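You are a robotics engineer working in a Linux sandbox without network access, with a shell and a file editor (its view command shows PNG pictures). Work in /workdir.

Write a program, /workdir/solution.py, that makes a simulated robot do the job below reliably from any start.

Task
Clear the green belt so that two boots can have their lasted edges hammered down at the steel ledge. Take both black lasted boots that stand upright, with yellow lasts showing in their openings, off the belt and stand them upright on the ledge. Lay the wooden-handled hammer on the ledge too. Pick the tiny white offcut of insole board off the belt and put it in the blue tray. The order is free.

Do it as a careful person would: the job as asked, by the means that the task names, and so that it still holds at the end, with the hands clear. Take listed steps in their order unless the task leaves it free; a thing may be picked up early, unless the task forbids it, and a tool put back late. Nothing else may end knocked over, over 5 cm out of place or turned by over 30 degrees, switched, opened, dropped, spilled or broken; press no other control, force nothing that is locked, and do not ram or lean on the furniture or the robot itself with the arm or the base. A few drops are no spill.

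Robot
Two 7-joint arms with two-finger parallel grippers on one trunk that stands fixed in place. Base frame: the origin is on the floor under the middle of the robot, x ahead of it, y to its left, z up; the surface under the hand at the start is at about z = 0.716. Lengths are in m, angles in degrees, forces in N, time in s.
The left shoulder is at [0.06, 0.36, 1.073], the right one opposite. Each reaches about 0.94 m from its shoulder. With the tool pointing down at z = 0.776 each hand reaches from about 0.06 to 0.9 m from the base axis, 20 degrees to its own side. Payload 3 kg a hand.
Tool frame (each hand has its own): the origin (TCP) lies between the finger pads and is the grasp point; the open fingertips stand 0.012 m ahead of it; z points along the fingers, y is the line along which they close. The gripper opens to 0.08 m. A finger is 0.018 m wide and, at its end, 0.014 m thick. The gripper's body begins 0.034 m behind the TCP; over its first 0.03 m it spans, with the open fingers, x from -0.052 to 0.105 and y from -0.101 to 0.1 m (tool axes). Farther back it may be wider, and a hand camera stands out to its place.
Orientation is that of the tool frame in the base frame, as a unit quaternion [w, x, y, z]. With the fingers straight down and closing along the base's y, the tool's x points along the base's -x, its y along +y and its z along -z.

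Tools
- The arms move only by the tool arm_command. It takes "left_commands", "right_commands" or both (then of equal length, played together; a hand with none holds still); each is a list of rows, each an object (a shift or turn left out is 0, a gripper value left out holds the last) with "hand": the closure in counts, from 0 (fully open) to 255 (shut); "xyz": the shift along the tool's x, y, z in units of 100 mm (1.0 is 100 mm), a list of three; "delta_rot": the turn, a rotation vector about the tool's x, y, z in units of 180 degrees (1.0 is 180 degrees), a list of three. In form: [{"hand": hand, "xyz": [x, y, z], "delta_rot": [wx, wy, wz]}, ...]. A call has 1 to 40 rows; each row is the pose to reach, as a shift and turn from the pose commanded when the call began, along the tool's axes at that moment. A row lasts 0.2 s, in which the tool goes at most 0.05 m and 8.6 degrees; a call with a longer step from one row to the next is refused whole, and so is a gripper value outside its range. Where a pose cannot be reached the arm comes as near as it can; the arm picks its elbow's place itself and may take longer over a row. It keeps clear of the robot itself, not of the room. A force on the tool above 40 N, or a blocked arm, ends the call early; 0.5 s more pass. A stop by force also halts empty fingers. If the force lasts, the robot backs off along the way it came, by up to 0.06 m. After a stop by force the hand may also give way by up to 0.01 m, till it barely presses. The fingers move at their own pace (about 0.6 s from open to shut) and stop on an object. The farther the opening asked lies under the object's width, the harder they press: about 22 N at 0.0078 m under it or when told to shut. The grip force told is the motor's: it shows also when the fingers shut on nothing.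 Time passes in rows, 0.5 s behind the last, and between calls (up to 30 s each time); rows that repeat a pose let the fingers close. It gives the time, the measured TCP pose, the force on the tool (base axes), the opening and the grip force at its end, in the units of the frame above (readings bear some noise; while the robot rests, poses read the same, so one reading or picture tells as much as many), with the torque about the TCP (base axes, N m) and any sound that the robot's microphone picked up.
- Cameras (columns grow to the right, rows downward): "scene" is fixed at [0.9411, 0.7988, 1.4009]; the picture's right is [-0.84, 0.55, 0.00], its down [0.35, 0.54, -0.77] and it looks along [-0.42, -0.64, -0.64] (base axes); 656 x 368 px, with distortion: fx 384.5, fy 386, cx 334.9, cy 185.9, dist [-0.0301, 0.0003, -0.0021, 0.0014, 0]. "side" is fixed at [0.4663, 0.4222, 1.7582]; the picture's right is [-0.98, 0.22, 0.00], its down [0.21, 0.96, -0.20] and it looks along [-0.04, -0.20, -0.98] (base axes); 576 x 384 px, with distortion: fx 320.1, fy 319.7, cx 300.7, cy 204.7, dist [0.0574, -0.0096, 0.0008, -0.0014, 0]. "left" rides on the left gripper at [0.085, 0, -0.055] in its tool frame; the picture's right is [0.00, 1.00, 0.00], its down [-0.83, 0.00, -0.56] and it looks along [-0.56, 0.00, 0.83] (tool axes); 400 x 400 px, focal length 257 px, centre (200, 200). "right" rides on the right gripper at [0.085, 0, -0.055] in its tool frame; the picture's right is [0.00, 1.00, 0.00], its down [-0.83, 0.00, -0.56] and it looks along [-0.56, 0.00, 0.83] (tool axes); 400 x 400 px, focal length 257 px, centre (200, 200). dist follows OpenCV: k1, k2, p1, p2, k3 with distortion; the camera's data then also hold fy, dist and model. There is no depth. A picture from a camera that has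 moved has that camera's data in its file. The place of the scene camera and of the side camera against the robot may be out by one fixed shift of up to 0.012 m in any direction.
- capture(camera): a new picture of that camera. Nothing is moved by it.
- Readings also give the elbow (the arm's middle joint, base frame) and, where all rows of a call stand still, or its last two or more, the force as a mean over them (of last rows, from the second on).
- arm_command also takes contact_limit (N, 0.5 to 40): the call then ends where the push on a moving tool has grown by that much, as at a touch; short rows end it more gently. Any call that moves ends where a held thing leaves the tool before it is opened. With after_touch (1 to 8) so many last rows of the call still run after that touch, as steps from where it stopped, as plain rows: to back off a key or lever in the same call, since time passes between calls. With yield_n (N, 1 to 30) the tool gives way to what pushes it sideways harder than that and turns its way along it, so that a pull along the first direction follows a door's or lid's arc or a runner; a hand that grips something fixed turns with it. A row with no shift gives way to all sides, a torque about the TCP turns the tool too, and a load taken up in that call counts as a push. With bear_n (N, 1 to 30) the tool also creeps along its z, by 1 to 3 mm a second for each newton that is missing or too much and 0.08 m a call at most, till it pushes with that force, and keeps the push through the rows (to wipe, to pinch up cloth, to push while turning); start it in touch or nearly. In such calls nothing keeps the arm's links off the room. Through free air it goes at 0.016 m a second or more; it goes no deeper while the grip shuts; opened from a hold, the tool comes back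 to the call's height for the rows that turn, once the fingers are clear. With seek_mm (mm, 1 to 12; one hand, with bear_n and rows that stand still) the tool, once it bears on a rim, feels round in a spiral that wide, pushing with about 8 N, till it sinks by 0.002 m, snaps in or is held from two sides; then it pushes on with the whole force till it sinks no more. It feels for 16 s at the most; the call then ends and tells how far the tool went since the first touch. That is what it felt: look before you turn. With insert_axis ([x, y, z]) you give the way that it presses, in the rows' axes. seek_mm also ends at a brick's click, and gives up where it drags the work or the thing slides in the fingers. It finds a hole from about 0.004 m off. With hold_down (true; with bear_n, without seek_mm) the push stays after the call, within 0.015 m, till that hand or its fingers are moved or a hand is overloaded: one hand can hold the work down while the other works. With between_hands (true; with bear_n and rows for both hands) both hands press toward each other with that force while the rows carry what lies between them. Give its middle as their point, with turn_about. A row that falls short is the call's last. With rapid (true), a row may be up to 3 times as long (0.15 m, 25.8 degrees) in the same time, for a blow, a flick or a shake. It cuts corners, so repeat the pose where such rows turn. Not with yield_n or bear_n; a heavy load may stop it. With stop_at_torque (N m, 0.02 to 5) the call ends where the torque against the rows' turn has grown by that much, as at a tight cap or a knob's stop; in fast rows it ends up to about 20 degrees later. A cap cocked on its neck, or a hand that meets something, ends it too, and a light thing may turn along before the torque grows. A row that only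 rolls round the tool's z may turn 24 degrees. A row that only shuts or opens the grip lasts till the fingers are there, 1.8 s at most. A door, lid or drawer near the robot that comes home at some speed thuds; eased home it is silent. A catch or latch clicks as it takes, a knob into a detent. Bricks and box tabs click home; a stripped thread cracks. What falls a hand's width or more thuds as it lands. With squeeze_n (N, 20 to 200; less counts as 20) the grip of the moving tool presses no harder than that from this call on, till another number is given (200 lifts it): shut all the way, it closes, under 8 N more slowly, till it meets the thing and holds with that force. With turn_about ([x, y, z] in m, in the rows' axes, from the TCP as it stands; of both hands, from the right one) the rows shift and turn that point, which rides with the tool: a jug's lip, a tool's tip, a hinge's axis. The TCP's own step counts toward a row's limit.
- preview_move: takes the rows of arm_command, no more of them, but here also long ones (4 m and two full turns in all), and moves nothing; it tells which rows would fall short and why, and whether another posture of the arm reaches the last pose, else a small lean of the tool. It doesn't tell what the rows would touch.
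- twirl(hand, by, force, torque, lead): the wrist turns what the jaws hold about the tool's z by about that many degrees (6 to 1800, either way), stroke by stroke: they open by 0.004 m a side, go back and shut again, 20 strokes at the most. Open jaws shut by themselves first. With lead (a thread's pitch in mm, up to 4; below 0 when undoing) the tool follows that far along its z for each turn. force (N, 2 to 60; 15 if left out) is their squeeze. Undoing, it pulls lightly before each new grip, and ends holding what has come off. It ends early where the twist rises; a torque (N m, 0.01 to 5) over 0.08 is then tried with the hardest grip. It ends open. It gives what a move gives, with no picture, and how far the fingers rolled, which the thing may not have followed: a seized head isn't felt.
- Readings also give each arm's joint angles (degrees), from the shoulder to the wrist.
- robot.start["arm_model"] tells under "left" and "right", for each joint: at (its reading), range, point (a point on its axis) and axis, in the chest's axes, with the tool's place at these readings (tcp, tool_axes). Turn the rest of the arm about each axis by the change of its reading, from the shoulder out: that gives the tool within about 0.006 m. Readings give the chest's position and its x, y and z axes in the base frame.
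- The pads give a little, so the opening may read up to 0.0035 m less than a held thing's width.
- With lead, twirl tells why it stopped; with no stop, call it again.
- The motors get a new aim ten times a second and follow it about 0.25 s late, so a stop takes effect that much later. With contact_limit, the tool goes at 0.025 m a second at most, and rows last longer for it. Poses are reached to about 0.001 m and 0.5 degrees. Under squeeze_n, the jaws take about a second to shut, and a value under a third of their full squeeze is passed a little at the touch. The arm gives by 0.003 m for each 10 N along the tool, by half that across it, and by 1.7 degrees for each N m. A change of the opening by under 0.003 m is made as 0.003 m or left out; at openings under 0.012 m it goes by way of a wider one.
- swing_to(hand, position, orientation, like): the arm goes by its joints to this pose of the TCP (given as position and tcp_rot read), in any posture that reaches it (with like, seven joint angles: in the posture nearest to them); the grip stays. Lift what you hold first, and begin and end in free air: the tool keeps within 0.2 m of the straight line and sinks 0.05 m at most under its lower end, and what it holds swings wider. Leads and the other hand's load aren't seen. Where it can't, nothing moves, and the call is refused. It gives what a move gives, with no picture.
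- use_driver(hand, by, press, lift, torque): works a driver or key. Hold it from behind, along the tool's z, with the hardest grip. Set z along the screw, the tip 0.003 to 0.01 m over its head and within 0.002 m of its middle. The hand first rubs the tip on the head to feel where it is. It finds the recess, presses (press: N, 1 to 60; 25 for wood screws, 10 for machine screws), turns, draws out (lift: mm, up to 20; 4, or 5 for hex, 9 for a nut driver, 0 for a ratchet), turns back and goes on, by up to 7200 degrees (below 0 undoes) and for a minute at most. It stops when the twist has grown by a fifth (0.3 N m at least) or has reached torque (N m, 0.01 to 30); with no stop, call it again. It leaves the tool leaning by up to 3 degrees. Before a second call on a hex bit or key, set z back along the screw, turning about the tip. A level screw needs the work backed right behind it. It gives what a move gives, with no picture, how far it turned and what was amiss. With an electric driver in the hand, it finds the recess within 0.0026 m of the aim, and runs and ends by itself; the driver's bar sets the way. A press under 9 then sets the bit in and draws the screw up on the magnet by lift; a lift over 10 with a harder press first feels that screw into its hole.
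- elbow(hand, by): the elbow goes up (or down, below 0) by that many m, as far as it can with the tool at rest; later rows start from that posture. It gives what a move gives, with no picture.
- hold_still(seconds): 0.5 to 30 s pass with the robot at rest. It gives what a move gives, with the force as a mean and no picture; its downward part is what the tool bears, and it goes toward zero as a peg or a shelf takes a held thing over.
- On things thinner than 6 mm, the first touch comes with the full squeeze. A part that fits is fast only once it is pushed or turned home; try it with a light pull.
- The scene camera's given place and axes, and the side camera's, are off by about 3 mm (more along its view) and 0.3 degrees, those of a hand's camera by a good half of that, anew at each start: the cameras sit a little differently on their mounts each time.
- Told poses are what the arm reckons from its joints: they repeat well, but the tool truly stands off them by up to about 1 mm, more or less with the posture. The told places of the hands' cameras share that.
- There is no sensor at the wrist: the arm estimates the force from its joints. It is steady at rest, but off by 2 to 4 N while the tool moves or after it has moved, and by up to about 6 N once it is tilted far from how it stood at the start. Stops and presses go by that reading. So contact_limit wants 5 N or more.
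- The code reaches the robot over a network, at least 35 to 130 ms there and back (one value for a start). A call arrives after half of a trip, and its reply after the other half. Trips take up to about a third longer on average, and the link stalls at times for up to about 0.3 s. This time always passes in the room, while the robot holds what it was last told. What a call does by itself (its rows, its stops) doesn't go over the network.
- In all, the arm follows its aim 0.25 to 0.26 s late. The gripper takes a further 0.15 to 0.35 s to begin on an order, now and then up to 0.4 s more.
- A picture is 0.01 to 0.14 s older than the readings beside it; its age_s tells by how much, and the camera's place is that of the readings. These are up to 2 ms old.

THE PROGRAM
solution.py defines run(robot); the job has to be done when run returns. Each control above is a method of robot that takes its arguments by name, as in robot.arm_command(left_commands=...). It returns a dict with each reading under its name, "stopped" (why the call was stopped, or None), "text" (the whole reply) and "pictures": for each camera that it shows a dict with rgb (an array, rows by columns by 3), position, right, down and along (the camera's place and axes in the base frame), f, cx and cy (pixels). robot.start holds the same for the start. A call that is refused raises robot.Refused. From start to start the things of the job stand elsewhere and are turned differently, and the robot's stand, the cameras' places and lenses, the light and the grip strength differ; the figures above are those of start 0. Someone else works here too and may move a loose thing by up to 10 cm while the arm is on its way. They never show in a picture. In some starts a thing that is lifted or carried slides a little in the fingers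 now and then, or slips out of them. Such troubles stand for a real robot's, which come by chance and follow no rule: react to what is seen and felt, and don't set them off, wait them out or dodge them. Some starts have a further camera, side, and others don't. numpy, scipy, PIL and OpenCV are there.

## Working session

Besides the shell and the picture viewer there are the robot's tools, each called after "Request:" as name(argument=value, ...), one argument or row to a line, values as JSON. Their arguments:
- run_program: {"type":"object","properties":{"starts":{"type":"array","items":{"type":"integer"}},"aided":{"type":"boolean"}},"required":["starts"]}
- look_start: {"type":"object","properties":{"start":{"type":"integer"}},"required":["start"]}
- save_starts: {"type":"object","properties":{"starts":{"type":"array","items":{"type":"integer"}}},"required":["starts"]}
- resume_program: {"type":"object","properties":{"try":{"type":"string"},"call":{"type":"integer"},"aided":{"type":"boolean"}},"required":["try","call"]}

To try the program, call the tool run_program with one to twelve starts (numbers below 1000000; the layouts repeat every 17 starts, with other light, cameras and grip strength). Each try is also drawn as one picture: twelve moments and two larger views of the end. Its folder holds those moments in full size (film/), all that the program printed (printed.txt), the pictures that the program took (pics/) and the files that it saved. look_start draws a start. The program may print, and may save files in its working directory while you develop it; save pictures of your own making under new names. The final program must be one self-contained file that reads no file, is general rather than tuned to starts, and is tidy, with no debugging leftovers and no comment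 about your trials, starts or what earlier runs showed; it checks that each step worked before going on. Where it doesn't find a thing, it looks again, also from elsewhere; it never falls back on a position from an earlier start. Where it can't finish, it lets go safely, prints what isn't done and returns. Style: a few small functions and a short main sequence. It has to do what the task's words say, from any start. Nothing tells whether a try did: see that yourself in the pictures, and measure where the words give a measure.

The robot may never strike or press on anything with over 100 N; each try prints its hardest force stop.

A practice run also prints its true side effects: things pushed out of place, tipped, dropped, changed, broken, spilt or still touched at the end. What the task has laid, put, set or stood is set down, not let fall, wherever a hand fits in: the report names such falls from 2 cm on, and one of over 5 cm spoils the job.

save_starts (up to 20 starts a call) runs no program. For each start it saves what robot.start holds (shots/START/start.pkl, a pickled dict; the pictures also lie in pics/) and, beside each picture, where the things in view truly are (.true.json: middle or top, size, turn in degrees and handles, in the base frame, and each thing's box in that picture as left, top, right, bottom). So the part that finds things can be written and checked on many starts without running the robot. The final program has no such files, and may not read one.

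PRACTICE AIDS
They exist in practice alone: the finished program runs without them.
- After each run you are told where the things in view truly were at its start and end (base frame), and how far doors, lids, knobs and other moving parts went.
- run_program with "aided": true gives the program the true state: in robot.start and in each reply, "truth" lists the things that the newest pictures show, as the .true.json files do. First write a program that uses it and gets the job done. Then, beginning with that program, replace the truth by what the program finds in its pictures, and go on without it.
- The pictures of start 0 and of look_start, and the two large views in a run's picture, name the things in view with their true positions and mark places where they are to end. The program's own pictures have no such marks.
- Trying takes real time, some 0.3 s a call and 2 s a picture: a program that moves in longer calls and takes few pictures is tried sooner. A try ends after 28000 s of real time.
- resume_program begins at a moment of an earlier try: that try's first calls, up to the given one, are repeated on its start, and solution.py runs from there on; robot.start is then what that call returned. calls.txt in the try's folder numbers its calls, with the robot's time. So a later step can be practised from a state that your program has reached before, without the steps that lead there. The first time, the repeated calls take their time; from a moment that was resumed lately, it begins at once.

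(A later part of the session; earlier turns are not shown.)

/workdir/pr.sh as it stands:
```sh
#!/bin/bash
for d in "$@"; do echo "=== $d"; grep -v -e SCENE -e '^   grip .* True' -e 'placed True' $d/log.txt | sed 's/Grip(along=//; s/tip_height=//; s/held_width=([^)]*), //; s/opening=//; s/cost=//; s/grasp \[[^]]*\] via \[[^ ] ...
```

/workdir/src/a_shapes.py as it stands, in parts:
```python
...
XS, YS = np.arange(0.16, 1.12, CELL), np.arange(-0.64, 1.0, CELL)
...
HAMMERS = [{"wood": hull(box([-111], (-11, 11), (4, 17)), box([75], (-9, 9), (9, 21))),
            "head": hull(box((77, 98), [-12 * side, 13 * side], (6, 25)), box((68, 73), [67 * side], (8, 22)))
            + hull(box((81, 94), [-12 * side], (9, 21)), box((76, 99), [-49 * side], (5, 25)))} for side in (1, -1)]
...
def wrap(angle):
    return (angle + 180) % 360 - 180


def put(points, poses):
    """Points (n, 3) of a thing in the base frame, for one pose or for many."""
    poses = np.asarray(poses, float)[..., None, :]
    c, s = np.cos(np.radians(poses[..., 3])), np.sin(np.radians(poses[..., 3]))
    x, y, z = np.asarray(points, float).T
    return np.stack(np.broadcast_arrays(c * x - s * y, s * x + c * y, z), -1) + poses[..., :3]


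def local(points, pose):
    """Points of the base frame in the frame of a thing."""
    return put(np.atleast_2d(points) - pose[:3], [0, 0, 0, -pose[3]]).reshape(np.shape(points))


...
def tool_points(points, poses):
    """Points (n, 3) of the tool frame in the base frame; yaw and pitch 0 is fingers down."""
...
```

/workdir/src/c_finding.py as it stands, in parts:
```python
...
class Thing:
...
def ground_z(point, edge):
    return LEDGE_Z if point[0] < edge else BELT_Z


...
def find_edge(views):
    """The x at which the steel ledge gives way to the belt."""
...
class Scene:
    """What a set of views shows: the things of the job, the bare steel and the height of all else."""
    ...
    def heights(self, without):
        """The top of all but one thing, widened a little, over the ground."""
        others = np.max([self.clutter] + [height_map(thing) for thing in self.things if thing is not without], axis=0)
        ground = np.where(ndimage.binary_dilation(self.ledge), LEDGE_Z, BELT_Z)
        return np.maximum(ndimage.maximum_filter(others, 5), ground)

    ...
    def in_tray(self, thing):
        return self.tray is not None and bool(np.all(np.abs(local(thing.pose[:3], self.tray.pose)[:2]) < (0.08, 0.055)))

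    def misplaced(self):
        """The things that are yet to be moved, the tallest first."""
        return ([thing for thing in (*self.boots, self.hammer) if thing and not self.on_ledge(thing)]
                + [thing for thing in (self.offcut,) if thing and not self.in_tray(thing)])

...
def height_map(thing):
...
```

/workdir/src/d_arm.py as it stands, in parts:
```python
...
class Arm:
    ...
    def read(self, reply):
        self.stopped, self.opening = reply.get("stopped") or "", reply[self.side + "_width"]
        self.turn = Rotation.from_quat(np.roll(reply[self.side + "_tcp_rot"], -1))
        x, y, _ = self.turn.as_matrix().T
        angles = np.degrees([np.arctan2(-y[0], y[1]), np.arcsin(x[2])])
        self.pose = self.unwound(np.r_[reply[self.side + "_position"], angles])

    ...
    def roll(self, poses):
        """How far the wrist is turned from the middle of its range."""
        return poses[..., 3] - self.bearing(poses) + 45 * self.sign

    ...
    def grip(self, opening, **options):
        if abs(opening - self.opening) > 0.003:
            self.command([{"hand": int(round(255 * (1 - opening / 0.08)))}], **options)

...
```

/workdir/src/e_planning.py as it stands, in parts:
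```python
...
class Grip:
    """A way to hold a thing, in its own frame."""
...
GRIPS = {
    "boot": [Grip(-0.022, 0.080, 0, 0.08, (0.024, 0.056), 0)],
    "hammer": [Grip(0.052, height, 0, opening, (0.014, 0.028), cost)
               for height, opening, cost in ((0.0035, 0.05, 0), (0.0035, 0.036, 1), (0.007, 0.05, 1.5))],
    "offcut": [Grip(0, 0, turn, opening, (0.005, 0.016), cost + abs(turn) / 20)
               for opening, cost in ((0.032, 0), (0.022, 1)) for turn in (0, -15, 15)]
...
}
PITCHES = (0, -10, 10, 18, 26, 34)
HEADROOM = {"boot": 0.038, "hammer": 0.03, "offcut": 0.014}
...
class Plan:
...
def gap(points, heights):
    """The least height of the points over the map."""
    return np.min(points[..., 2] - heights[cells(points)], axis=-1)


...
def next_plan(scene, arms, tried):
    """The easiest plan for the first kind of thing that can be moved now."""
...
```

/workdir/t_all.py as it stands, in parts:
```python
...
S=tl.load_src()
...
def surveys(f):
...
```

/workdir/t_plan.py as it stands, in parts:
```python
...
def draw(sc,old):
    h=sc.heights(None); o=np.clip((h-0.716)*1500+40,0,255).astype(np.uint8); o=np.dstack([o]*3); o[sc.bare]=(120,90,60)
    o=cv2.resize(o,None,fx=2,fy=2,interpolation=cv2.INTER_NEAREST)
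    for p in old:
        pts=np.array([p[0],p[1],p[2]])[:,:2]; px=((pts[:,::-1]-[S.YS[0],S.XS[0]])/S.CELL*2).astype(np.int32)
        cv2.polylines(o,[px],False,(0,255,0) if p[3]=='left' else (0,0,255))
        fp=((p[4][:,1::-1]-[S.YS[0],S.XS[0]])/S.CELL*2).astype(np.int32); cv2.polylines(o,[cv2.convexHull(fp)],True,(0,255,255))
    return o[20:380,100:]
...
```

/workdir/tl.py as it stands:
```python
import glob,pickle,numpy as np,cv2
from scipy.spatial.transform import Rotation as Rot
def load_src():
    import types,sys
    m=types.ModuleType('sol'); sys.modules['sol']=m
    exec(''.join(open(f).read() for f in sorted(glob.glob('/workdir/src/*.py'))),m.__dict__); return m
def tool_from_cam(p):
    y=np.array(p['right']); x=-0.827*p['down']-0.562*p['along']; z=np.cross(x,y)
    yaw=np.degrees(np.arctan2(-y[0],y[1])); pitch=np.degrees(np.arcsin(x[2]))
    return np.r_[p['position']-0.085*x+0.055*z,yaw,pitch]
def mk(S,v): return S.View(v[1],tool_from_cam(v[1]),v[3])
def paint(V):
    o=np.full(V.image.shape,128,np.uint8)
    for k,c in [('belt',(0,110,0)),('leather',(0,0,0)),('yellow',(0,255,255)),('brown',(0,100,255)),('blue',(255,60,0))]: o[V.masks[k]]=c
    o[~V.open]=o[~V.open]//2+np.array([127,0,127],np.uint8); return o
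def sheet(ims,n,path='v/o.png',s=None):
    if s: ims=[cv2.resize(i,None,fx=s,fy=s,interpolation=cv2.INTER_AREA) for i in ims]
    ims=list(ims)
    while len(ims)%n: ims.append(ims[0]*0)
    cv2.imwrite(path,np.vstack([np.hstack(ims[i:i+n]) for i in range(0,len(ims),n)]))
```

```bash
cd /workdir && ./pr.sh runs/017_* | grep -v -e '^ set' -e '^ touch'
```

```text
=== runs/017_start46
PLAN 4.6 ('boot', 'left', -0.022, 0.08, turn=0, 0.08, 0, pitch=0)) [ 0.567 0.508 0.716 -56.82 ] via z[0.85 -56.82 0. ] place [ 0.396 0.67 0.812 -100. 0. ]
 ~ boot [0.392, 0.649, 0.783] -100.0 0
PLAN 10.5 ('boot', 'left', -0.022, 0.08, turn=180, 0.08, 0, pitch=18)) [ 0.554 0.275 0.716 215.04 ] via z[0.852 -7.48 18. ] place [ 0.374 0.431 0.814 -50. 18. ]
 ~ boot [0.359, 0.449, 0.783] 132.0 0
PLAN 2.3 ('hammer', 'left', 0.052, 0.0035, turn=180, 0.05, 0, pitch=0)) [ 0.658 0.02 0.716 -176.397] via z[3.603 0. ] place [ 0.35 0.101 0.735 -60. 0. ]
 ~ shoe hammer [0.368, 0.051, 0.733] 120.0 3
PLAN 3.7 ('offcut', 'right', 0, 0, turn=0, 0.032, 0.0, pitch=0)) [ 0.608 0.13 0.716 147.705] via z[0.781 143.853 0. ] place [ 0.304 0.279 0.737 140. 0. ]
 ~ insole offcut [0.305, 0.278, 0.769] -40.0 1
 ~ insole offcut [0.306, 0.277, 0.725] -40.0 0
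Done.
=== runs/017_start47
PLAN 4.6 ('boot', 'left', -0.022, 0.08, turn=180, 0.08, 0, pitch=0)) [ 0.558 0.276 0.716 108.99 ] via z[0.858 -71.01 0. ] place [ 0.379 0.629 0.812 -60. 0. ]
 ~ boot [0.37, 0.646, 0.783] 120.0 0
PLAN 8.8 ('boot', 'left', -0.022, 0.08, turn=0, 0.08, 0, pitch=0)) [ 0.6 0.503 0.716 -23.43 ] via z[0.85 33.285 0. ] place [ 0.408 0.386 0.812 90. 0. ]
 .. short left [ 0.478 0.316 0.849 33.465 -0.614] [ 0.478 0.316 0.85 33.285 0. ] stopped in row 14 (left hand): the held thing left the tool; 
 placed False holds False 0.0285
 ~ boot [0.496, 0.341, 0.782] 28.0 3
PLAN 8.5 ('boot', 'left', -0.022, 0.08, turn=180, 0.08, 0, pitch=18)) [ 0.491 0.341 0.72 27.75 ] via z[0.868 -50. 18. ] place [ 0.366 0.471 0.814 -50. 18. ]
 ~ boot [0.348, 0.493, 0.783] 130.0 0
PLAN 2.1 ('hammer', 'left', 0.052, 0.0035, turn=180, 0.05, 0, pitch=0)) [ 0.654 -0.052 0.716 133.263] via z[0.766 -46.737 0. ] place [ 0.374 0.073 0.735 -70. 0. ]
 ~ shoe hammer [0.385, 0.02, 0.733] 110.0 3
PLAN 7.6 ('offcut', 'left', 0, 0, turn=180, 0.032, 0.0, pitch=10)) [ 0.751 0.241 0.716 -152.221] via z[0.782 27.779 10. ] place [ 0.315 0.27 0.74 -20. 18. ]
 ~ insole offcut [0.317, 0.269, 0.77] 160.0 8
 ~ insole offcut [0.317, 0.27, 0.727] 160.0 1
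Done.
=== runs/017_start48
PLAN 5.1 ('boot', 'left', -0.022, 0.08, turn=180, 0.08, 0, pitch=0)) [ 0.539 0.608 0.716 123.18 ] via z[0.858 -56.82 0. ] place [ 0.392 0.666 0.812 -90. 0. ]
 ~ boot [0.391, 0.688, 0.783] 89.0 0
PLAN 8.1 ('boot', 'left', -0.022, 0.08, turn=0, 0.08, 0, pitch=0)) [ 0.553 0.33 0.716 271.35 ] via z[0.85 -88.65 0. ] place [ 0.4 0.454 0.812 -90. 0. ]
 ~ boot [0.4, 0.431, 0.783] -89.0 0
PLAN 4.3 ('hammer', 'left', 0.052, 0.0035, turn=0, 0.05, 0, pitch=0)) [ 0.76 0.129 0.716 -175.811] via z[0.766 -175.811 0. ] place [ 0.383 -0.131 0.735 -100. 0. ]
 ~ shoe hammer [0.403, -0.079, 0.733] -100.0 3
PLAN 3.0 ('offcut', 'right', 0, 0, turn=0, 0.032, 0.0, pitch=0)) [ 0.584 0. 0.716 148.355] via z[0.781 148.355 0. ] place [ 0.336 0.23 0.737 140. 0. ]
 ~ insole offcut [0.337, 0.229, 0.77] -40.0 0
 ~ insole offcut [0.338, 0.229, 0.727] -40.0 1
Done.
=== runs/017_start49
PLAN 4.2 ('boot', 'left', -0.022, 0.08, turn=180, 0.08, 0, pitch=0)) [ 0.638 0.424 0.716 158.07 ] via z[0.85 -21.93 0. ] place [ 0.419 0.629 0.812 -60. 0. ]
 ~ boot [0.411, 0.646, 0.783] 120.0 0
PLAN 5.0 ('boot', 'left', -0.022, 0.08, turn=180, 0.08, 0, pitch=10)) [ 0.615 0.208 0.716 177.48 ] via z[0.851 -26.26 10. ] place [ 0.422 0.455 0.813 -50. 10. ]
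 .. short left [ 0.623 0.262 0.852 -13.626 9.85 ] [ 0.6 0.331 0.851 -26.26 10. ] stopped in row 5 (left hand): the held thing left the tool; 
 placed False holds False 0.0117
 ~ boot [0.614, 0.228, 0.779] 175.0 0
PLAN 6.4 ('boot', 'left', -0.022, 0.08, turn=0, 0.08, 0, pitch=0)) [ 0.609 0.229 0.716 175.05 ] via z[0.85 -50. 0. ] place [ 0.394 0.497 0.812 -50. 0. ]
 ~ boot [0.407, 0.48, 0.783] -49.0 0
PLAN 4.3 ('hammer', 'right', 0.052, 0.0035, turn=180, 0.05, 0, pitch=0)) [ 0.748 -0.015 0.716 242.013] via z[0.766 62.013 0. ] place [ 0.431 -0.115 0.735 80. 0. ]
 .. short right [ 0.724 -0.063 0.766 62.517 -0. ] [ 0.725 -0.064 0.766 62.517 0.157] stopped in row 5 (right hand): the held thing left the tool; 
 placed False holds False 0.0
PLAN 5.5 ('hammer', 'left', 0.052, 0.0035, turn=180, 0.05, 0, pitch=0)) [ 0.748 -0.014 0.716 240.791] via z[0.395 0. ] place [ 0.39 0.117 0.735 -60. 0. ]
 .. short left [ 0.728 -0.062 0.774 61.181 0.099] [ 0.728 -0.062 0.774 61.181 0.099] stopped in row 6 (left hand): the held thing left the tool; 
 placed False holds False 0.0
 ~ shoe hammer [0.762, -0.016, 0.729] -119.0 3
PLAN 5.7 ('hammer', 'left', 0.052, 0.0035, turn=180, 0.05, 0, pitch=10)) [ 0.752 -0.01 0.716 240.787] via z[0.767 60.787 10. ] place [ 0.39 0.117 0.737 -60. 10. ]
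 ~ shoe hammer [0.409, 0.068, 0.733] 120.0 3
PLAN 3.5 ('offcut', 'left', 0, 0, turn=180, 0.032, 0.0, pitch=10)) [ 0.705 0.135 0.716 172.963] via z[0.782 -7.037 10. ] place [ 0.371 0.281 0.739 0. 10. ]
 ~ insole offcut [0.37, 0.283, 0.77] 0.0 0
 ~ insole offcut [0.369, 0.281, 0.725] 0.0 0
Done.
=== runs/017_start50
PLAN 3.9 ('boot', 'left', -0.022, 0.08, turn=180, 0.08, 0, pitch=0)) [ 0.644 0.561 0.716 103.2 ] via z[0.85 -76.8 0. ] place [ 0.405 0.645 0.812 -120. 0. ]
 ~ boot [0.42, 0.668, 0.783] 60.0 0
PLAN 4.4 ('boot', 'left', -0.022, 0.08, turn=0, 0.08, 0, pitch=0)) [ 0.681 0.262 0.716 370.65 ] via z[0.85 10.65 0. ] place [ 0.405 0.453 0.812 60. 0. ]
 ~ boot [0.418, 0.475, 0.783] 60.0 0
PLAN 2.5 ('hammer', 'left', 0.052, 0.0035, turn=180, 0.05, 0, pitch=0)) [ 0.795 0.103 0.716 -171.937] via z[8.063 0. ] place [ 0.398 0.093 0.735 -60. 0. ]
 ~ shoe hammer [0.415, 0.044, 0.733] 120.0 3
PLAN 3.6 ('offcut', 'left', 0, 0, turn=180, 0.032, 0.0, pitch=0)) [ 0.686 -0.072 0.716 93.793] via z[0.781 -113.103 0. ] place [ 0.437 0.276 0.737 -140. 0. ]
 ~ insole offcut [0.438, 0.278, 0.77] 40.0 1
 ~ insole offcut [0.439, 0.277, 0.725] 40.0 0
Done.
```

```bash
cd /workdir && cat t_plan.py; head -12 runs/017_start49/calls.txt | cut -c1-200
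```

```text
import tl,pickle,glob,numpy as np,time,cv2,types
from collections import Counter
S=tl.load_src(); np.set_printoptions(suppress=True,linewidth=200)
st=pickle.load(open('shots/0/start.pkl','rb')); rb=types.SimpleNamespace(start=st)
arms=[S.Arm(rb,'right'),S.Arm(rb,'left')]
def draw(sc,old):
    h=sc.heights(None); o=np.clip((h-0.716)*1500+40,0,255).astype(np.uint8); o=np.dstack([o]*3); o[sc.bare]=(120,90,60)
    o=cv2.resize(o,None,fx=2,fy=2,interpolation=cv2.INTER_NEAREST)
    for p in old:
        pts=np.array([p[0],p[1],p[2]])[:,:2]; px=((pts[:,::-1]-[S.YS[0],S.XS[0]])/S.CELL*2).astype(np.int32)
        cv2.polylines(o,[px],False,(0,255,0) if p[3]=='left' else (0,0,255))
        fp=((p[4][:,1::-1]-[S.YS[0],S.XS[0]])/S.CELL*2).astype(np.int32); cv2.polylines(o,[cv2.convexHull(fp)],True,(0,255,255))
    return o[20:380,100:]
def simulate(sc):
    old=[]
    for k in range(4):
        p=S.next_plan(sc,arms,Counter())
        if not p: print('NO PLAN',[t.name for t in sc.misplaced()]); break
        th=p.thing; old.append((p.grasp,p.via,p.place,p.arm.side,S.put(th.footprint,th.pose)))
        yaw=p.place[3]-p.grip.turn; th.pose=np.r_[S.put([[-p.grip.along,0,0]],[*p.place[:2],S.LEDGE_Z,yaw])[0],yaw]
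        sc.bare&=S.height_map(th)==0
    return old
if __name__=='__main__':
  ims=[]
  for f in sorted(glob.glob('runs/007_*/survey.pkl')):
    V,T=pickle.load(open(f,'rb')); vs=[tl.mk(S,v) for v in V]
    t0=time.time(); sc=S.Scene(vs,S.find_edge(vs)); t1=time.time(); print(f,sc.missing())
    old=simulate(sc); print('  %.1f %.1f s'%(t1-t0,time.time()-t1))
    ims.append(draw(sc,old))
  tl.sheet(ims,3,s=0.75)
1 1.7 s swing_to
2 3.5 s swing_to
3 3.5 s capture
4 5.4 s swing_to
5 5.5 s capture
6 6.9 s swing_to
7 7.0 s capture
8 9.5 s swing_to
9 11.3 s swing_to
10 11.3 s capture
11 13.3 s swing_to
12 13.4 s capture
```

```bash
cd /workdir && cat > t_syn.py <<'E'
import tl,pickle,numpy as np,time,cv2,sys,copy,io,contextlib,os
from collections import Counter
from scipy import ndimage
from t_plan import S,arms,draw
from t_all import surveys
def base():
    if os.path.exists('v/base.pkl'): return pickle.load(open('v/base.pkl','rb'))
    B=[]
    for f in ('015_start34','017_start50','016_start44'):
        V=next(surveys(f'runs/{f}/views.pkl'))[1]; vs=[tl.mk(S,v) for v in V]; sc=S.Scene(vs,S.find_edge(vs)); B.append((sc.bare,sc.clutter,sc.edge))
    bare=B[0][0].copy(); mid=(S.YS>0.0)&(S.YS<0.72); ledge=(S.XS>B[0][2]-0.218)&(S.XS<B[0][2]-0.002)
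    bare[np.ix_(ledge,mid)]=True; cl=B[0][1].copy(); cl[:,mid]=0
    r=(bare,cl,B[0][2]); pickle.dump(r,open('v/base.pkl','wb')); return r
BARE,CL,EDGE=base()
def free(th,others,gap):
    m=ndimage.binary_dilation(S.height_map(th)>0,iterations=gap)
    return all(not (m&(S.height_map(o)>0)).any() for o in others if o is not th)
def layout(seed):
    rng=np.random.default_rng(seed); dx=-12*(rng.random()<0.55); dy=12*(rng.random()<0.15)
    sc=S.Scene.__new__(S.Scene); sc.edge=EDGE+dx*S.CELL; oy=dy*S.CELL; xl=sc.edge-0.11
    sc.bare=np.roll(BARE,(dx,dy),(0,1)); sc.clutter=np.roll(CL,(dx,dy),(0,1))
    sc.ledge=np.outer((S.XS>sc.edge-0.22)&(S.XS<sc.edge),np.ones(len(S.YS),bool)); T=[]
    def add(name,shape,xs,ys,z,ok):
        while True:
            th=S.Thing(name,shape,np.array([rng.uniform(*xs),oy+rng.uniform(*ys),z,rng.uniform(-180,180)]),1)
            if ok(S.put(th.footprint,th.pose)) and free(th,T,5): T.append(th); return th
    sc.tray=add('tray',S.TRAY,(xl-0.055,xl+0.035),(0.10,0.31),S.LEDGE_Z,lambda p:p[:,0].max()<sc.edge+0.005 and p[:,0].min()>sc.edge-0.25)
    on=lambda p:p[:,0].min()>sc.edge-0.005
    sc.boots=[add('boot',S.BOOT,(sc.edge+0.07,sc.edge+0.26),ys,S.BELT_Z,on) for ys in ((0.17,0.32),(0.39,0.57))]
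    sc.hammer=add('hammer',S.HAMMERS[0],(sc.edge+0.09,min(sc.edge+0.38,0.86)),(-0.13,0.1),S.BELT_Z,on)
    sc.offcut=add('offcut',S.OFFCUT,(sc.edge+0.03,sc.edge+0.3),(-0.11,0.26),S.BELT_Z,on)
    sc.things=T; sc.bare0=sc.bare.copy(); return sc,rng
def rebare(sc):
    cover=np.max([S.height_map(t) for t in sc.things],axis=0)>0
    sc.bare=sc.bare0&~ndimage.binary_dilation(cover,iterations=2)
def sim(seed,trouble):
    sc,rng=layout(seed); old=[]; costs=[]; moved=not trouble or rng.random()<0.3
    for k in range(12):
        rebare(sc); buf=io.StringIO()
        with contextlib.redirect_stdout(buf): p=S.next_plan(sc,arms,Counter())
        if not p: break
        th=p.thing; keep=th.pose.copy(); costs.append((th.name[0],float(buf.getvalue().split()[1]),round(p.via[2]-p.place[2],3)))
        if not moved and rng.random()<0.5:
            moved=True
            for _ in range(50):
                a=rng.uniform(0,6.28); th.pose=keep+np.r_[rng.uniform(0.05,0.1)*np.array([np.cos(a),np.sin(a)]),0,rng.uniform(-10,10)]
                if free(th,sc.things,1) and S.put(th.footprint,th.pose)[:,0].min()>sc.edge: break
            else: th.pose=keep
            continue
        old.append((p.grasp,p.via,p.place,p.arm.side,S.put(th.footprint,th.pose))); end=p.place
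        if trouble and rng.random()<0.25:
            u=rng.random(); a,b=(p.grasp,p.via) if rng.random()<np.linalg.norm((p.via-p.grasp)[:2])/(np.linalg.norm((p.via-p.grasp)[:2])+np.linalg.norm((p.via-p.place)[:2])) else (p.via,p.place); end=a+(b-a)*u
        yaw=end[3]-p.grip.turn; th.pose=np.r_[S.put([[-p.grip.along,0,0]],[*end[:2],0,yaw])[0],yaw]; th.pose[2]=S.ground_z(th.pose,sc.edge)
        if end is not p.place and not (th.name=='offcut' and sc.in_tray(th)) and not free(th,sc.things,1): th.pose=keep
    return sc,old,costs
if __name__=='__main__':
    trouble=int(sys.argv[1]); ims=[]; n=0
    for seed in (range(int(sys.argv[2]),int(sys.argv[3])) if len(sys.argv)==4 else map(int,sys.argv[2].split(','))):
        t0=time.time(); sc,old,costs=sim(seed,trouble); left=[t.name for t in sc.misplaced()]; n+=1
        if left or max(c[1] for c in costs)>14 or max(c[2] for c in costs)>0.056:
            print(seed,'LEFT' if left else '',left,costs,'%.0fs'%(time.time()-t0),flush=True)
        if left: im=draw(sc,old).copy(); cv2.putText(im,f'{seed} {left}',(5,15),0,0.55,(255,255,255)); ims.append(im)
    print(n,'layouts')
    if ims: tl.sheet(ims[:12],3,path=f'v/syn{trouble}.png',s=0.75)
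E
python t_syn.py 0 0 1; export OMP_NUM_THREADS=1; (timeout 560 python t_syn.py 0 0 90 > v/a.txt 2>&1 & timeout 560 python t_syn.py 1 100 170 > v/b.txt 2>&1; wait); cat v/a.txt v/b.txt
```

```text
1 layouts
Still running in the background as job /tmp/bash_jobs.1000/5bd523a85e7b (pid 4542).
```

```bash
cd /workdir; cat /tmp/bash_jobs.1000/5bd523a85e7b/rc 2>/dev/null; pgrep -af t_syn; cat v/a.txt v/b.txt
```

```text
0
2  [] [('b', 4.2, np.float64(0.038)), ('b', 5.3, np.float64(0.038)), ('h', 5.3, np.float64(0.065)), ('o', 2.7, np.float64(0.043))] 9s
9 LEFT ['hammer'] [('b', 4.4, np.float64(0.038)), ('b', 5.9, np.float64(0.038)), ('o', 2.7, np.float64(0.043))] 8s
11 LEFT ['hammer'] [('b', 4.9, np.float64(0.038)), ('b', 6.3, np.float64(0.038)), ('o', 2.8, np.float64(0.043))] 9s
15  [] [('b', 4.0, np.float64(0.038)), ('b', 4.5, np.float64(0.038)), ('h', 6.2, np.float64(0.065)), ('o', 3.0, np.float64(0.043))] 7s
18 LEFT ['hammer'] [('b', 4.1, np.float64(0.038)), ('b', 5.3, np.float64(0.038)), ('o', 2.9, np.float64(0.043))] 8s
21 LEFT ['hammer'] [('b', 4.2, np.float64(0.038)), ('b', 4.0, np.float64(0.038)), ('o', 2.6, np.float64(0.043))] 5s
27  [] [('b', 3.9, np.float64(0.038)), ('b', 4.5, np.float64(0.038)), ('h', 7.5, np.float64(0.065)), ('o', 3.1, np.float64(0.043))] 8s
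31 LEFT ['hammer'] [('b', 4.7, np.float64(0.038)), ('b', 4.5, np.float64(0.038)), ('o', 2.9, np.float64(0.043))] 7s
39 LEFT ['hammer'] [('b', 4.5, np.float64(0.038)), ('b', 5.2, np.float64(0.038)), ('o', 2.7, np.float64(0.043))] 7s
45 LEFT ['hammer'] [('b', 4.0, np.float64(0.038)), ('b', 4.4, np.float64(0.038)), ('o', 3.9, np.float64(0.043))] 5s
47  [] [('b', 4.2, np.float64(0.038)), ('b', 4.2, np.float64(0.038)), ('h', 17.1, np.float64(0.059)), ('o', 2.9, np.float64(0.043))] 6s
51 LEFT ['hammer'] [('b', 4.0, np.float64(0.038)), ('b', 4.2, np.float64(0.038)), ('o', 2.9, np.float64(0.043))] 5s
52  [] [('b', 3.8, np.float64(0.038)), ('b', 4.5, np.float64(0.038)), ('h', 4.8, np.float64(0.065)), ('o', 2.9, np.float64(0.043))] 6s
101 LEFT ['hammer'] [('b', 4.8, np.float64(0.038)), ('b', 4.4, np.float64(0.038)), ('b', 4.7, np.float64(0.038)), ('o', 3.1, np.float64(0.043))] 8s
108 LEFT ['hammer'] [('b', 4.2, np.float64(0.038)), ('b', 4.4, np.float64(0.038)), ('o', 2.7, np.float64(0.043))] 8s
112 LEFT ['hammer'] [('b', 4.2, np.float64(0.038)), ('b', 5.1, np.float64(0.038)), ('b', 5.8, np.float64(0.038)), ('b', 13.3, np.float64(0.038)), ('o', 4.4, np.float64(0.043))] 7s
125  [] [('b', 3.9, np.float64(0.038)), ('b', 3.8, np.float64(0.038)), ('b', 4.2, np.float64(0.038)), ('h', 4.4, np.float64(0.03)), ('h', 8.2, np.float64(0.03)), ('h', 10.5, np.float64(0.065)), ('o', 2.8, np.float64(0.043))] 12s
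126 LEFT ['hammer'] [('b', 4.3, np.float64(0.038)), ('b', 4.4, np.float64(0.038)), ('b', 5.3, np.float64(0.038)), ('b', 12.5, np.float64(0.038)), ('o', 3.1, np.float64(0.043))] 8s
132  [] [('b', 4.4, np.float64(0.038)), ('b', 6.5, np.float64(0.038)), ('b', 6.3, np.float64(0.073)), ('b', 6.3, np.float64(0.073)), ('h', 17.3, np.float64(0.065)), ('o', 3.9, np.float64(0.043))] 8s
133 LEFT ['hammer'] [('b', 4.1, np.float64(0.038)), ('b', 3.9, np.float64(0.038)), ('b', 7.8, np.float64(0.038)), ('o', 2.8, np.float64(0.043))] 8s
135 LEFT ['offcut'] [('b', 4.1, np.float64(0.038)), ('b', 9.5, np.float64(0.073)), ('h', 2.2, np.float64(0.03)), ('h', 2.3, np.float64(0.03)), ('h', 2.1, np.float64(0.03)), ('o', 3.8, np.float64(0.043))] 9s
139 LEFT ['hammer'] [('b', 4.3, np.float64(0.038)), ('b', 5.3, np.float64(0.038)), ('o', 3.1, np.float64(0.043))] 6s
142 LEFT ['hammer'] [('b', 5.0, np.float64(0.038)), ('b', 4.8, np.float64(0.038)), ('b', 5.0, np.float64(0.038)), ('b', 4.5, np.float64(0.038)), ('o', 4.4, np.float64(0.043))] 9s
143 LEFT ['hammer'] [('b', 4.9, np.float64(0.038)), ('b', 5.0, np.float64(0.038)), ('b', 8.6, np.float64(0.038)), ('o', 3.0, np.float64(0.043))] 8s
145 LEFT ['hammer'] [('b', 4.0, np.float64(0.038)), ('b', 4.5, np.float64(0.038)), ('b', 4.4, np.float64(0.038)), ('b', 4.4, np.float64(0.038)), ('o', 3.7, np.float64(0.043))] 6s
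146 LEFT ['hammer', 'offcut'] [('b', 4.3, np.float64(0.038)), ('b', 4.4, np.float64(0.038)), ('b', 4.7, np.float64(0.038)), ('b', 4.6, np.float64(0.038)), ('o', 2.9, np.float64(0.043))] 9s
148 LEFT ['hammer'] [('b', 4.1, np.float64(0.038)), ('b', 4.9, np.float64(0.038)), ('o', 2.7, np.float64(0.043))] 6s
151 LEFT ['hammer'] [('b', 4.3, np.float64(0.038)), ('b', 4.4, np.float64(0.038)), ('b', 5.1, np.float64(0.038)), ('o', 3.5, np.float64(0.043)), ('o', 3.4, np.float64(0.043))] 12s
153 LEFT ['hammer'] [('b', 4.0, np.float64(0.038)), ('b', 4.7, np.float64(0.038)), ('o', 2.8, np.float64(0.043)), ('o', 2.8, np.float64(0.043))] 10s
154 LEFT ['hammer'] [('b', 4.2, np.float64(0.038)), ('b', 4.7, np.float64(0.038)), ('b', 4.7, np.float64(0.038)), ('o', 3.0, np.float64(0.043))] 7s
```

```bash
cd /workdir && export OMP_NUM_THREADS=1; (python t_syn.py 0 9,11,18,21,31,39 > v/a.txt & python t_syn.py 1 101,108,135,139,146,148 > v/b.txt; wait); python - <<'E'
import cv2,numpy as np
cv2.imwrite('v/o.png',np.vstack([cv2.imread('v/syn0.png'),cv2.imread('v/syn1.png')]))
E
```

```text
(no output)
```

View /workdir/v/o.png

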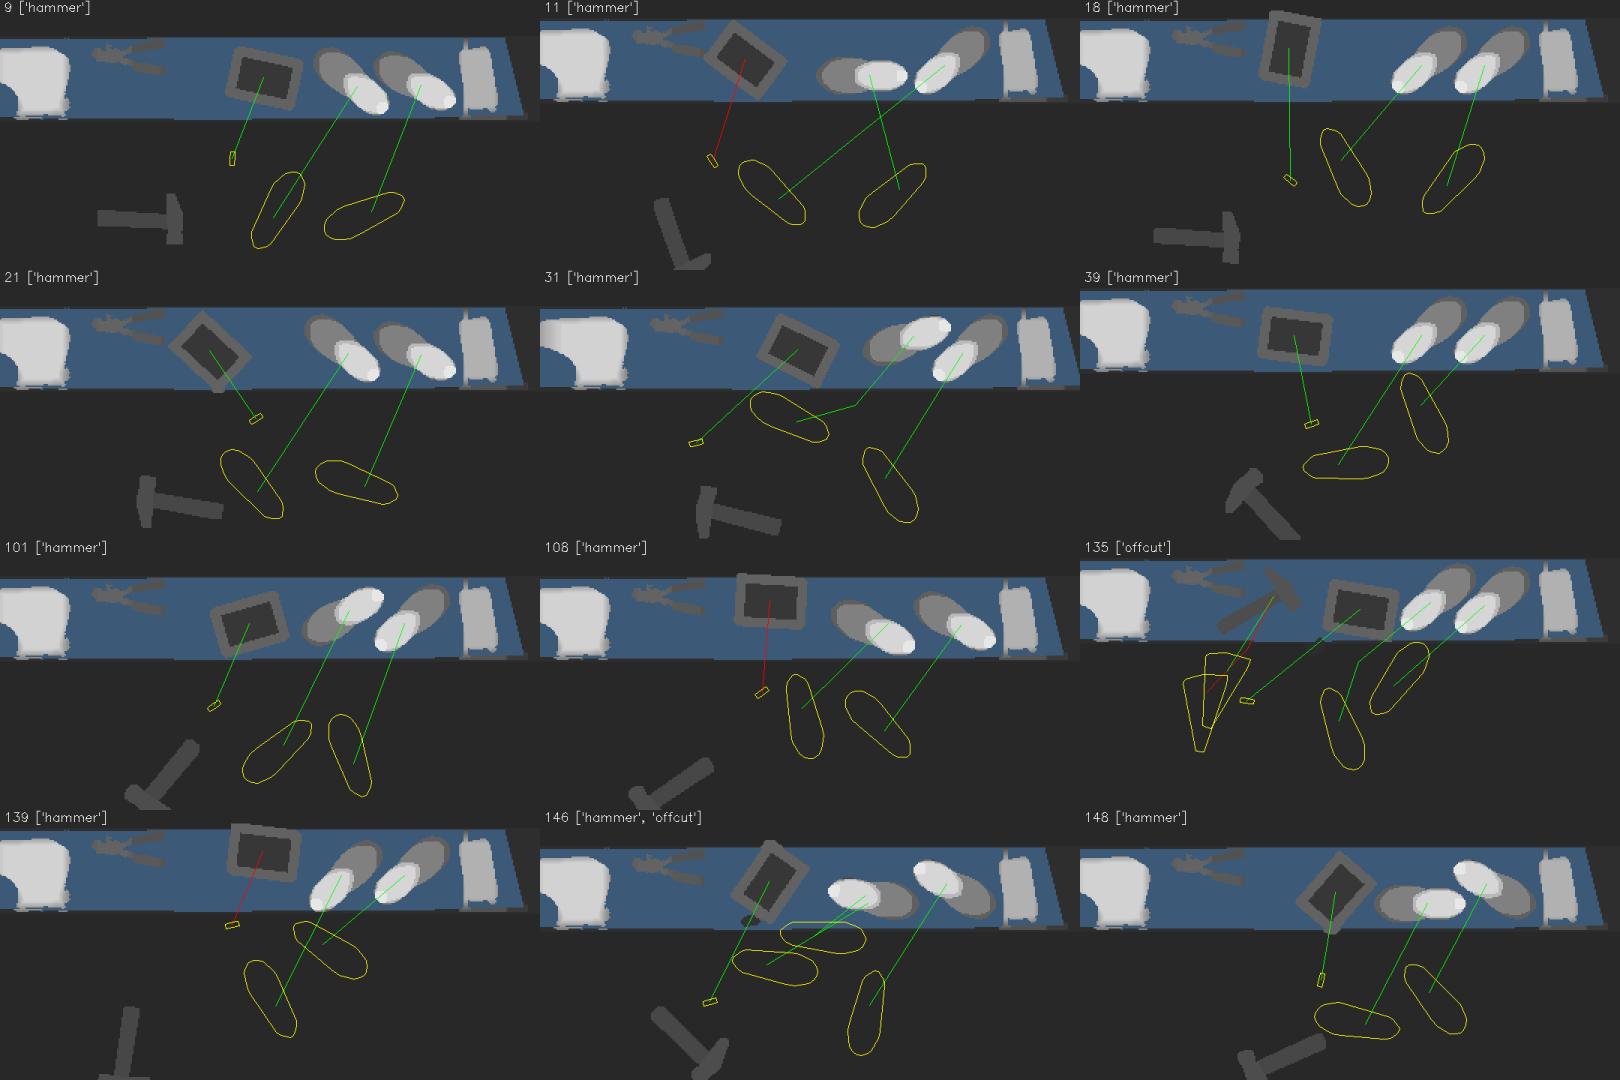

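```bash
cd /workdir && cat > t_dbg.py <<'E'
from t_syn import *
from dataclasses import replace
for seed in map(int,sys.argv[1].split(',')):
    sc,_=layout(seed); th=sc.hammer; H=sc.heights(th); own=S.height_map(th); print(seed,th.pose.round(3))
    for arm in arms:
        for flip in (0,180):
            o=[]
            for pitch in (-18,-10,0,10,18,26,34,42):
                g=replace(S.GRIPS['hammer'][0],turn=flip,pitch=pitch); p=S.Plan(arm,th,g,None); G=p.grasp
                fl,ah=S.tool_points([[0,0,-0.207],[0,0,0.793]],G)-arm.shoulder; al=fl@(ah-fl); w=np.hypot(al,np.sqrt(fl@fl-al*al)-0.088)
                o.append('%d:%.3f%s'%(pitch,w,'' if S.gap(S.tool_points(S.PALM,G),own)>0 else '*'))
            print('   ',arm.side,flip,G[:2].round(3),'roll %.0f'%arm.roll(G),*o)
E
python t_dbg.py 9,18,21,31,39,11
```

```text
9 [ 0.785 -0.061  0.716 86.669]
    right 0 [ 0.788 -0.009] roll 16 -18:0.709* -10:0.718 0:0.733 10:0.750 18:0.765 26:0.782 34:0.800 42:0.818
    right 180 [ 0.788 -0.009] roll -164 -18:0.765 -10:0.750 0:0.733 10:0.718 18:0.709 26:0.702 34:0.697 42:0.694*
    left 0 [ 0.788 -0.009] roll 159 -18:0.768* -10:0.755 0:0.741 10:0.729 18:0.722 26:0.716 34:0.713 42:0.711
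    left 180 [ 0.788 -0.009] roll -21 -18:0.722 -10:0.729 0:0.741 10:0.755 18:0.768 26:0.783 34:0.798 42:0.814*
18 [ 0.834 -0.124  0.716 85.694]
    right 0 [ 0.838 -0.072] roll 20 -18:0.733* -10:0.741 0:0.754 10:0.768 18:0.782 26:0.797 34:0.812 42:0.829
    right 180 [ 0.838 -0.072] roll -160 -18:0.782 -10:0.768 0:0.754 10:0.741 18:0.733 26:0.727 34:0.723 42:0.721*
    left 0 [ 0.838 -0.072] roll 160 -18:0.842* -10:0.828 0:0.813 10:0.800 18:0.792 26:0.786 34:0.782 42:0.779
    left 180 [ 0.838 -0.072] roll -20 -18:0.792 -10:0.800 0:0.813 10:0.828 18:0.842 26:0.856 34:0.872 42:0.888*
21 [   0.823    0.031    0.716 -100.197]
    right 0 [ 0.814 -0.02 ] roll -169 -18:0.788* -10:0.771 0:0.751 10:0.734 18:0.722 26:0.713 34:0.707 42:0.702
    right 180 [ 0.814 -0.02 ] roll 11 -18:0.722 -10:0.734 0:0.751 10:0.771 18:0.788 26:0.807 34:0.827 42:0.847*
    left 0 [ 0.814 -0.02 ] roll -28 -18:0.755* -10:0.760 0:0.768 10:0.779 18:0.789 26:0.800 34:0.812 42:0.826
    left 180 [ 0.814 -0.02 ] roll 152 -18:0.789 -10:0.779 0:0.768 10:0.760 18:0.755 26:0.752 34:0.751 42:0.751*
31 [   0.856    0.08     0.716 -104.388]
    right 0 [0.843 0.03 ] roll -176 -18:0.841* -10:0.821 0:0.798 10:0.778 18:0.764 26:0.753 34:0.745 42:0.739
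    right 180 [0.843 0.03 ] roll 4 -18:0.764 -10:0.778 0:0.798 10:0.821 18:0.841 26:0.862 34:0.884 42:0.906*
    left 0 [0.843 0.03 ] roll -37 -18:0.768* -10:0.770 0:0.774 10:0.779 18:0.786 26:0.793 34:0.802 42:0.812
    left 180 [0.843 0.03 ] roll 143 -18:0.786 -10:0.779 0:0.774 10:0.770 18:0.768 26:0.769 34:0.770 42:0.774*
39 [   0.842    0.053    0.716 -137.407]
    right 0 [0.804 0.017] roll 151 -18:0.820* -10:0.791 0:0.758 10:0.729 18:0.709 26:0.693 34:0.683 42:0.677
    right 180 [0.804 0.017] roll -29 -18:0.709 -10:0.729 0:0.758 10:0.791 18:0.820 26:0.850 34:0.880 42:0.910*
    left 0 [0.804 0.017] roll -68 -18:0.770* -10:0.757 0:0.743 10:0.732 18:0.725 26:0.719 34:0.716 42:0.715
    left 180 [0.804 0.017] roll 112 -18:0.725 -10:0.732 0:0.743 10:0.757 18:0.770 26:0.784 34:0.799 42:0.814*
11 [ 0.843 -0.083  0.716 19.343]
    right 0 [ 0.893 -0.066] roll -45 -18:0.755* -10:0.775 0:0.806 10:0.841 18:0.871 26:0.902 34:0.933 42:0.964
    right 180 [ 0.893 -0.066] roll 135 -18:0.871 -10:0.841 0:0.806 10:0.775 18:0.755 26:0.738 34:0.727 42:0.721*
    left 0 [ 0.893 -0.066] roll 91 -18:0.822* -10:0.836 0:0.858 10:0.882 18:0.903 26:0.925 34:0.948 42:0.970
    left 180 [ 0.893 -0.066] roll -89 -18:0.903 -10:0.882 0:0.858 10:0.836 18:0.822 26:0.810 34:0.800 42:0.793*
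```

```bash
cd /workdir && python - <<'E'
p='src/e_planning.py'; s=open(p).read()
s=s.replace('''    "hammer": [Grip(0.052, height, 0, opening, (0.014, 0.028), cost)
               for height, opening, cost in ((0.0035, 0.05, 0), (0.0035, 0.036, 1), (0.007, 0.05, 1.5))],''',
'''    "hammer": [Grip(along, height, 0, opening, (0.014, 0.028), cost) for along, height, opening, cost in (
        (0.052, 0.0035, 0.05, 0), (0.052, 0.0035, 0.036, 1), (0.052, 0.007, 0.05, 1.5), (0.02, 0.0035, 0.05, 9))],''')
s=s.replace("PITCHES = (0, -10, 10, 18, 26, 34)","PITCHES = (0, -10, 10, -18, 18, 26, 34)")
open(p,'w').write(s)
p='t_syn.py'; s=open(p).read()
s=s.replace("def add(name,shape,xs,ys,z,ok):","def add(name,shape,xs,ys,z,ok,yaws=(-180,180),test=lambda th:True):").replace("rng.uniform(-180,180)]),1)","rng.uniform(*yaws)]),1)").replace("and free(th,T,5):","and free(th,T,5) and test(th):")
s=s.replace("""    sc.hammer=add('hammer',S.HAMMERS[0],(sc.edge+0.09,min(sc.edge+0.38,0.86)),(-0.13,0.1),S.BELT_Z,on)
""","""    far=lambda th,a:min(np.linalg.norm(S.put([[a,0,0]],th.pose)[0,:2]-[0.06,y]) for y in (0.36,-0.36))
    if rng.random()<0.35: sc.hammer=add('hammer',S.HAMMERS[rng.integers(2)],(sc.edge+0.17,sc.edge+0.39),(-0.06,0.11),S.BELT_Z,on,(168,192),lambda th:far(th,0.052)<0.85)
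    else: sc.hammer=add('hammer',S.HAMMERS[rng.integers(2)],(sc.edge+0.09,sc.edge+0.33),(-0.13,0.1),S.BELT_Z,on,test=lambda th:far(th,0.015)<0.785)
""").replace("(-0.11,0.26),S.BELT_Z,on)","(-0.11,0.26),S.BELT_Z,on,test=lambda th:far(th,0)<0.815)").replace("round(p.via[2]-p.place[2],3)","round(float(p.via[2]-p.place[2]),3)")
open(p,'w').write(s)
E
export OMP_NUM_THREADS=1; (timeout 550 python t_syn.py 0 0 60 > v/a.txt 2>&1 & timeout 550 python t_syn.py 1 100 150 > v/b.txt 2>&1; wait); cat v/a.txt v/b.txt
```

```text
2  [] [('b', 4.2, 0.038), ('b', 5.3, 0.038), ('h', 5.3, 0.065), ('o', 2.9, 0.043)] 6s
11  [] [('b', 4.9, 0.038), ('b', 6.3, 0.038), ('h', 15.4, 0.059), ('o', 2.8, 0.043)] 8s
15  [] [('b', 4.0, 0.038), ('b', 4.5, 0.038), ('h', 5.7, 0.065), ('o', 2.8, 0.043)] 10s
27  [] [('b', 3.9, 0.038), ('b', 4.5, 0.038), ('h', 10.1, 0.065), ('o', 2.7, 0.043)] 8s
52  [] [('b', 3.8, 0.038), ('b', 4.5, 0.038), ('h', 4.4, 0.065), ('o', 2.8, 0.043)] 8s
60 layouts
109  [] [('b', 4.6, 0.038), ('b', 5.0, 0.038), ('h', 5.3, 0.065), ('o', 3.3, 0.043)] 7s
110 LEFT ['hammer'] [('b', 4.1, 0.038), ('b', 4.9, 0.038), ('h', 2.0, 0.03), ('h', 1.9, 0.03), ('o', 2.7, 0.043)] 10s
113  [] [('b', 4.6, 0.038), ('b', 5.5, 0.038), ('b', 8.5, 0.059), ('h', 2.9, 0.03), ('o', 2.8, 0.043), ('o', 2.7, 0.043)] 13s
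114 LEFT ['offcut'] [('b', 4.7, 0.038), ('b', 4.7, 0.038), ('b', 4.6, 0.038), ('b', 4.8, 0.038), ('b', 4.8, 0.038), ('b', 7.4, 0.073), ('h', 3.9, 0.03), ('o', 5.3, 0.043), ('o', 4.3, 0.043), ('o', 4.3, 0.043)] 15s
119  [] [('b', 3.9, 0.038), ('b', 4.4, 0.038), ('b', 4.6, 0.038), ('h', 6.3, 0.03), ('h', 13.6, 0.03), ('h', 8.3, 0.065), ('o', 3.0, 0.043)] 8s
121  [] [('b', 4.2, 0.038), ('b', 4.6, 0.038), ('b', 4.5, 0.038), ('h', 4.0, 0.03), ('h', 16.0, 0.059), ('o', 3.1, 0.043)] 7s
122  [] [('b', 4.3, 0.038), ('b', 4.4, 0.038), ('h', 5.1, 0.03), ('h', 15.3, 0.065), ('o', 2.6, 0.043), ('o', 2.7, 0.043), ('o', 5.1, 0.043)] 15s
134 LEFT ['offcut'] [('b', 4.0, 0.038), ('b', 4.2, 0.038), ('b', 5.1, 0.038), ('h', 2.4, 0.03), ('h', 3.6, 0.03), ('o', 3.7, 0.043)] 10s
135  [] [('b', 4.1, 0.038), ('b', 9.5, 0.073), ('h', 4.4, 0.03), ('o', 3.7, 0.043)] 8s
142 LEFT ['hammer'] [('b', 5.0, 0.038), ('b', 15.0, 0.038), ('h', 18.5, 0.03), ('o', 3.7, 0.043), ('o', 3.8, 0.043)] 10s
145  [] [('b', 4.0, 0.038), ('b', 3.5, 0.038), ('b', 4.5, 0.038), ('b', 4.2, 0.038), ('h', 4.5, 0.03), ('h', 4.5, 0.03), ('h', 11.2, 0.065), ('o', 3.0, 0.043)] 9s
50 layouts
```

```bash
cd /workdir && export OMP_NUM_THREADS=1; cat > t_dbg.py <<'E'
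from t_syn import *
ims=[]
for seed in map(int,sys.argv[1].split(',')):
    sc,old,costs=sim(seed,1); th=sc.misplaced()[0]; print(seed,th.name,th.pose.round(3),'tray',sc.tray.pose.round(3),'rel',S.local(th.pose[:3],sc.tray.pose).round(3),round(S.wrap(th.pose[3]-sc.tray.pose[3])),'edge',round(sc.edge,3))
    im=draw(sc,old[-1:]).copy(); fp=((S.put(th.footprint,th.pose)[:,1::-1]-[S.YS[0],S.XS[0]])/S.CELL*2-[100,20]).astype(np.int32); cv2.polylines(im,[cv2.convexHull(fp)],True,(255,0,255)); ims.append(im)
tl.sheet(ims,2)
E
python t_dbg.py 110,114,134,142
```

```text
110 hammer [  0.478  -0.034   0.72  103.223] tray [  0.416   0.205   0.72  -93.654] rel [0.235 0.077 0.   ] -163 edge 0.517
114 offcut [   0.494    0.258    0.72  -189.772] tray [ 0.391  0.296  0.72  38.99 ] rel [ 0.056 -0.094  0.   ] 131 edge 0.517
134 offcut [   0.517    0.165    0.716 -155.717] tray [  0.401   0.264   0.72  -71.063] rel [ 0.131  0.078 -0.004] -85 edge 0.517
142 hammer [  0.443  -0.084   0.72  -93.27 ] tray [ 0.362  0.35   0.72  97.308] rel [-0.441 -0.025  0.   ] 169 edge 0.469
```

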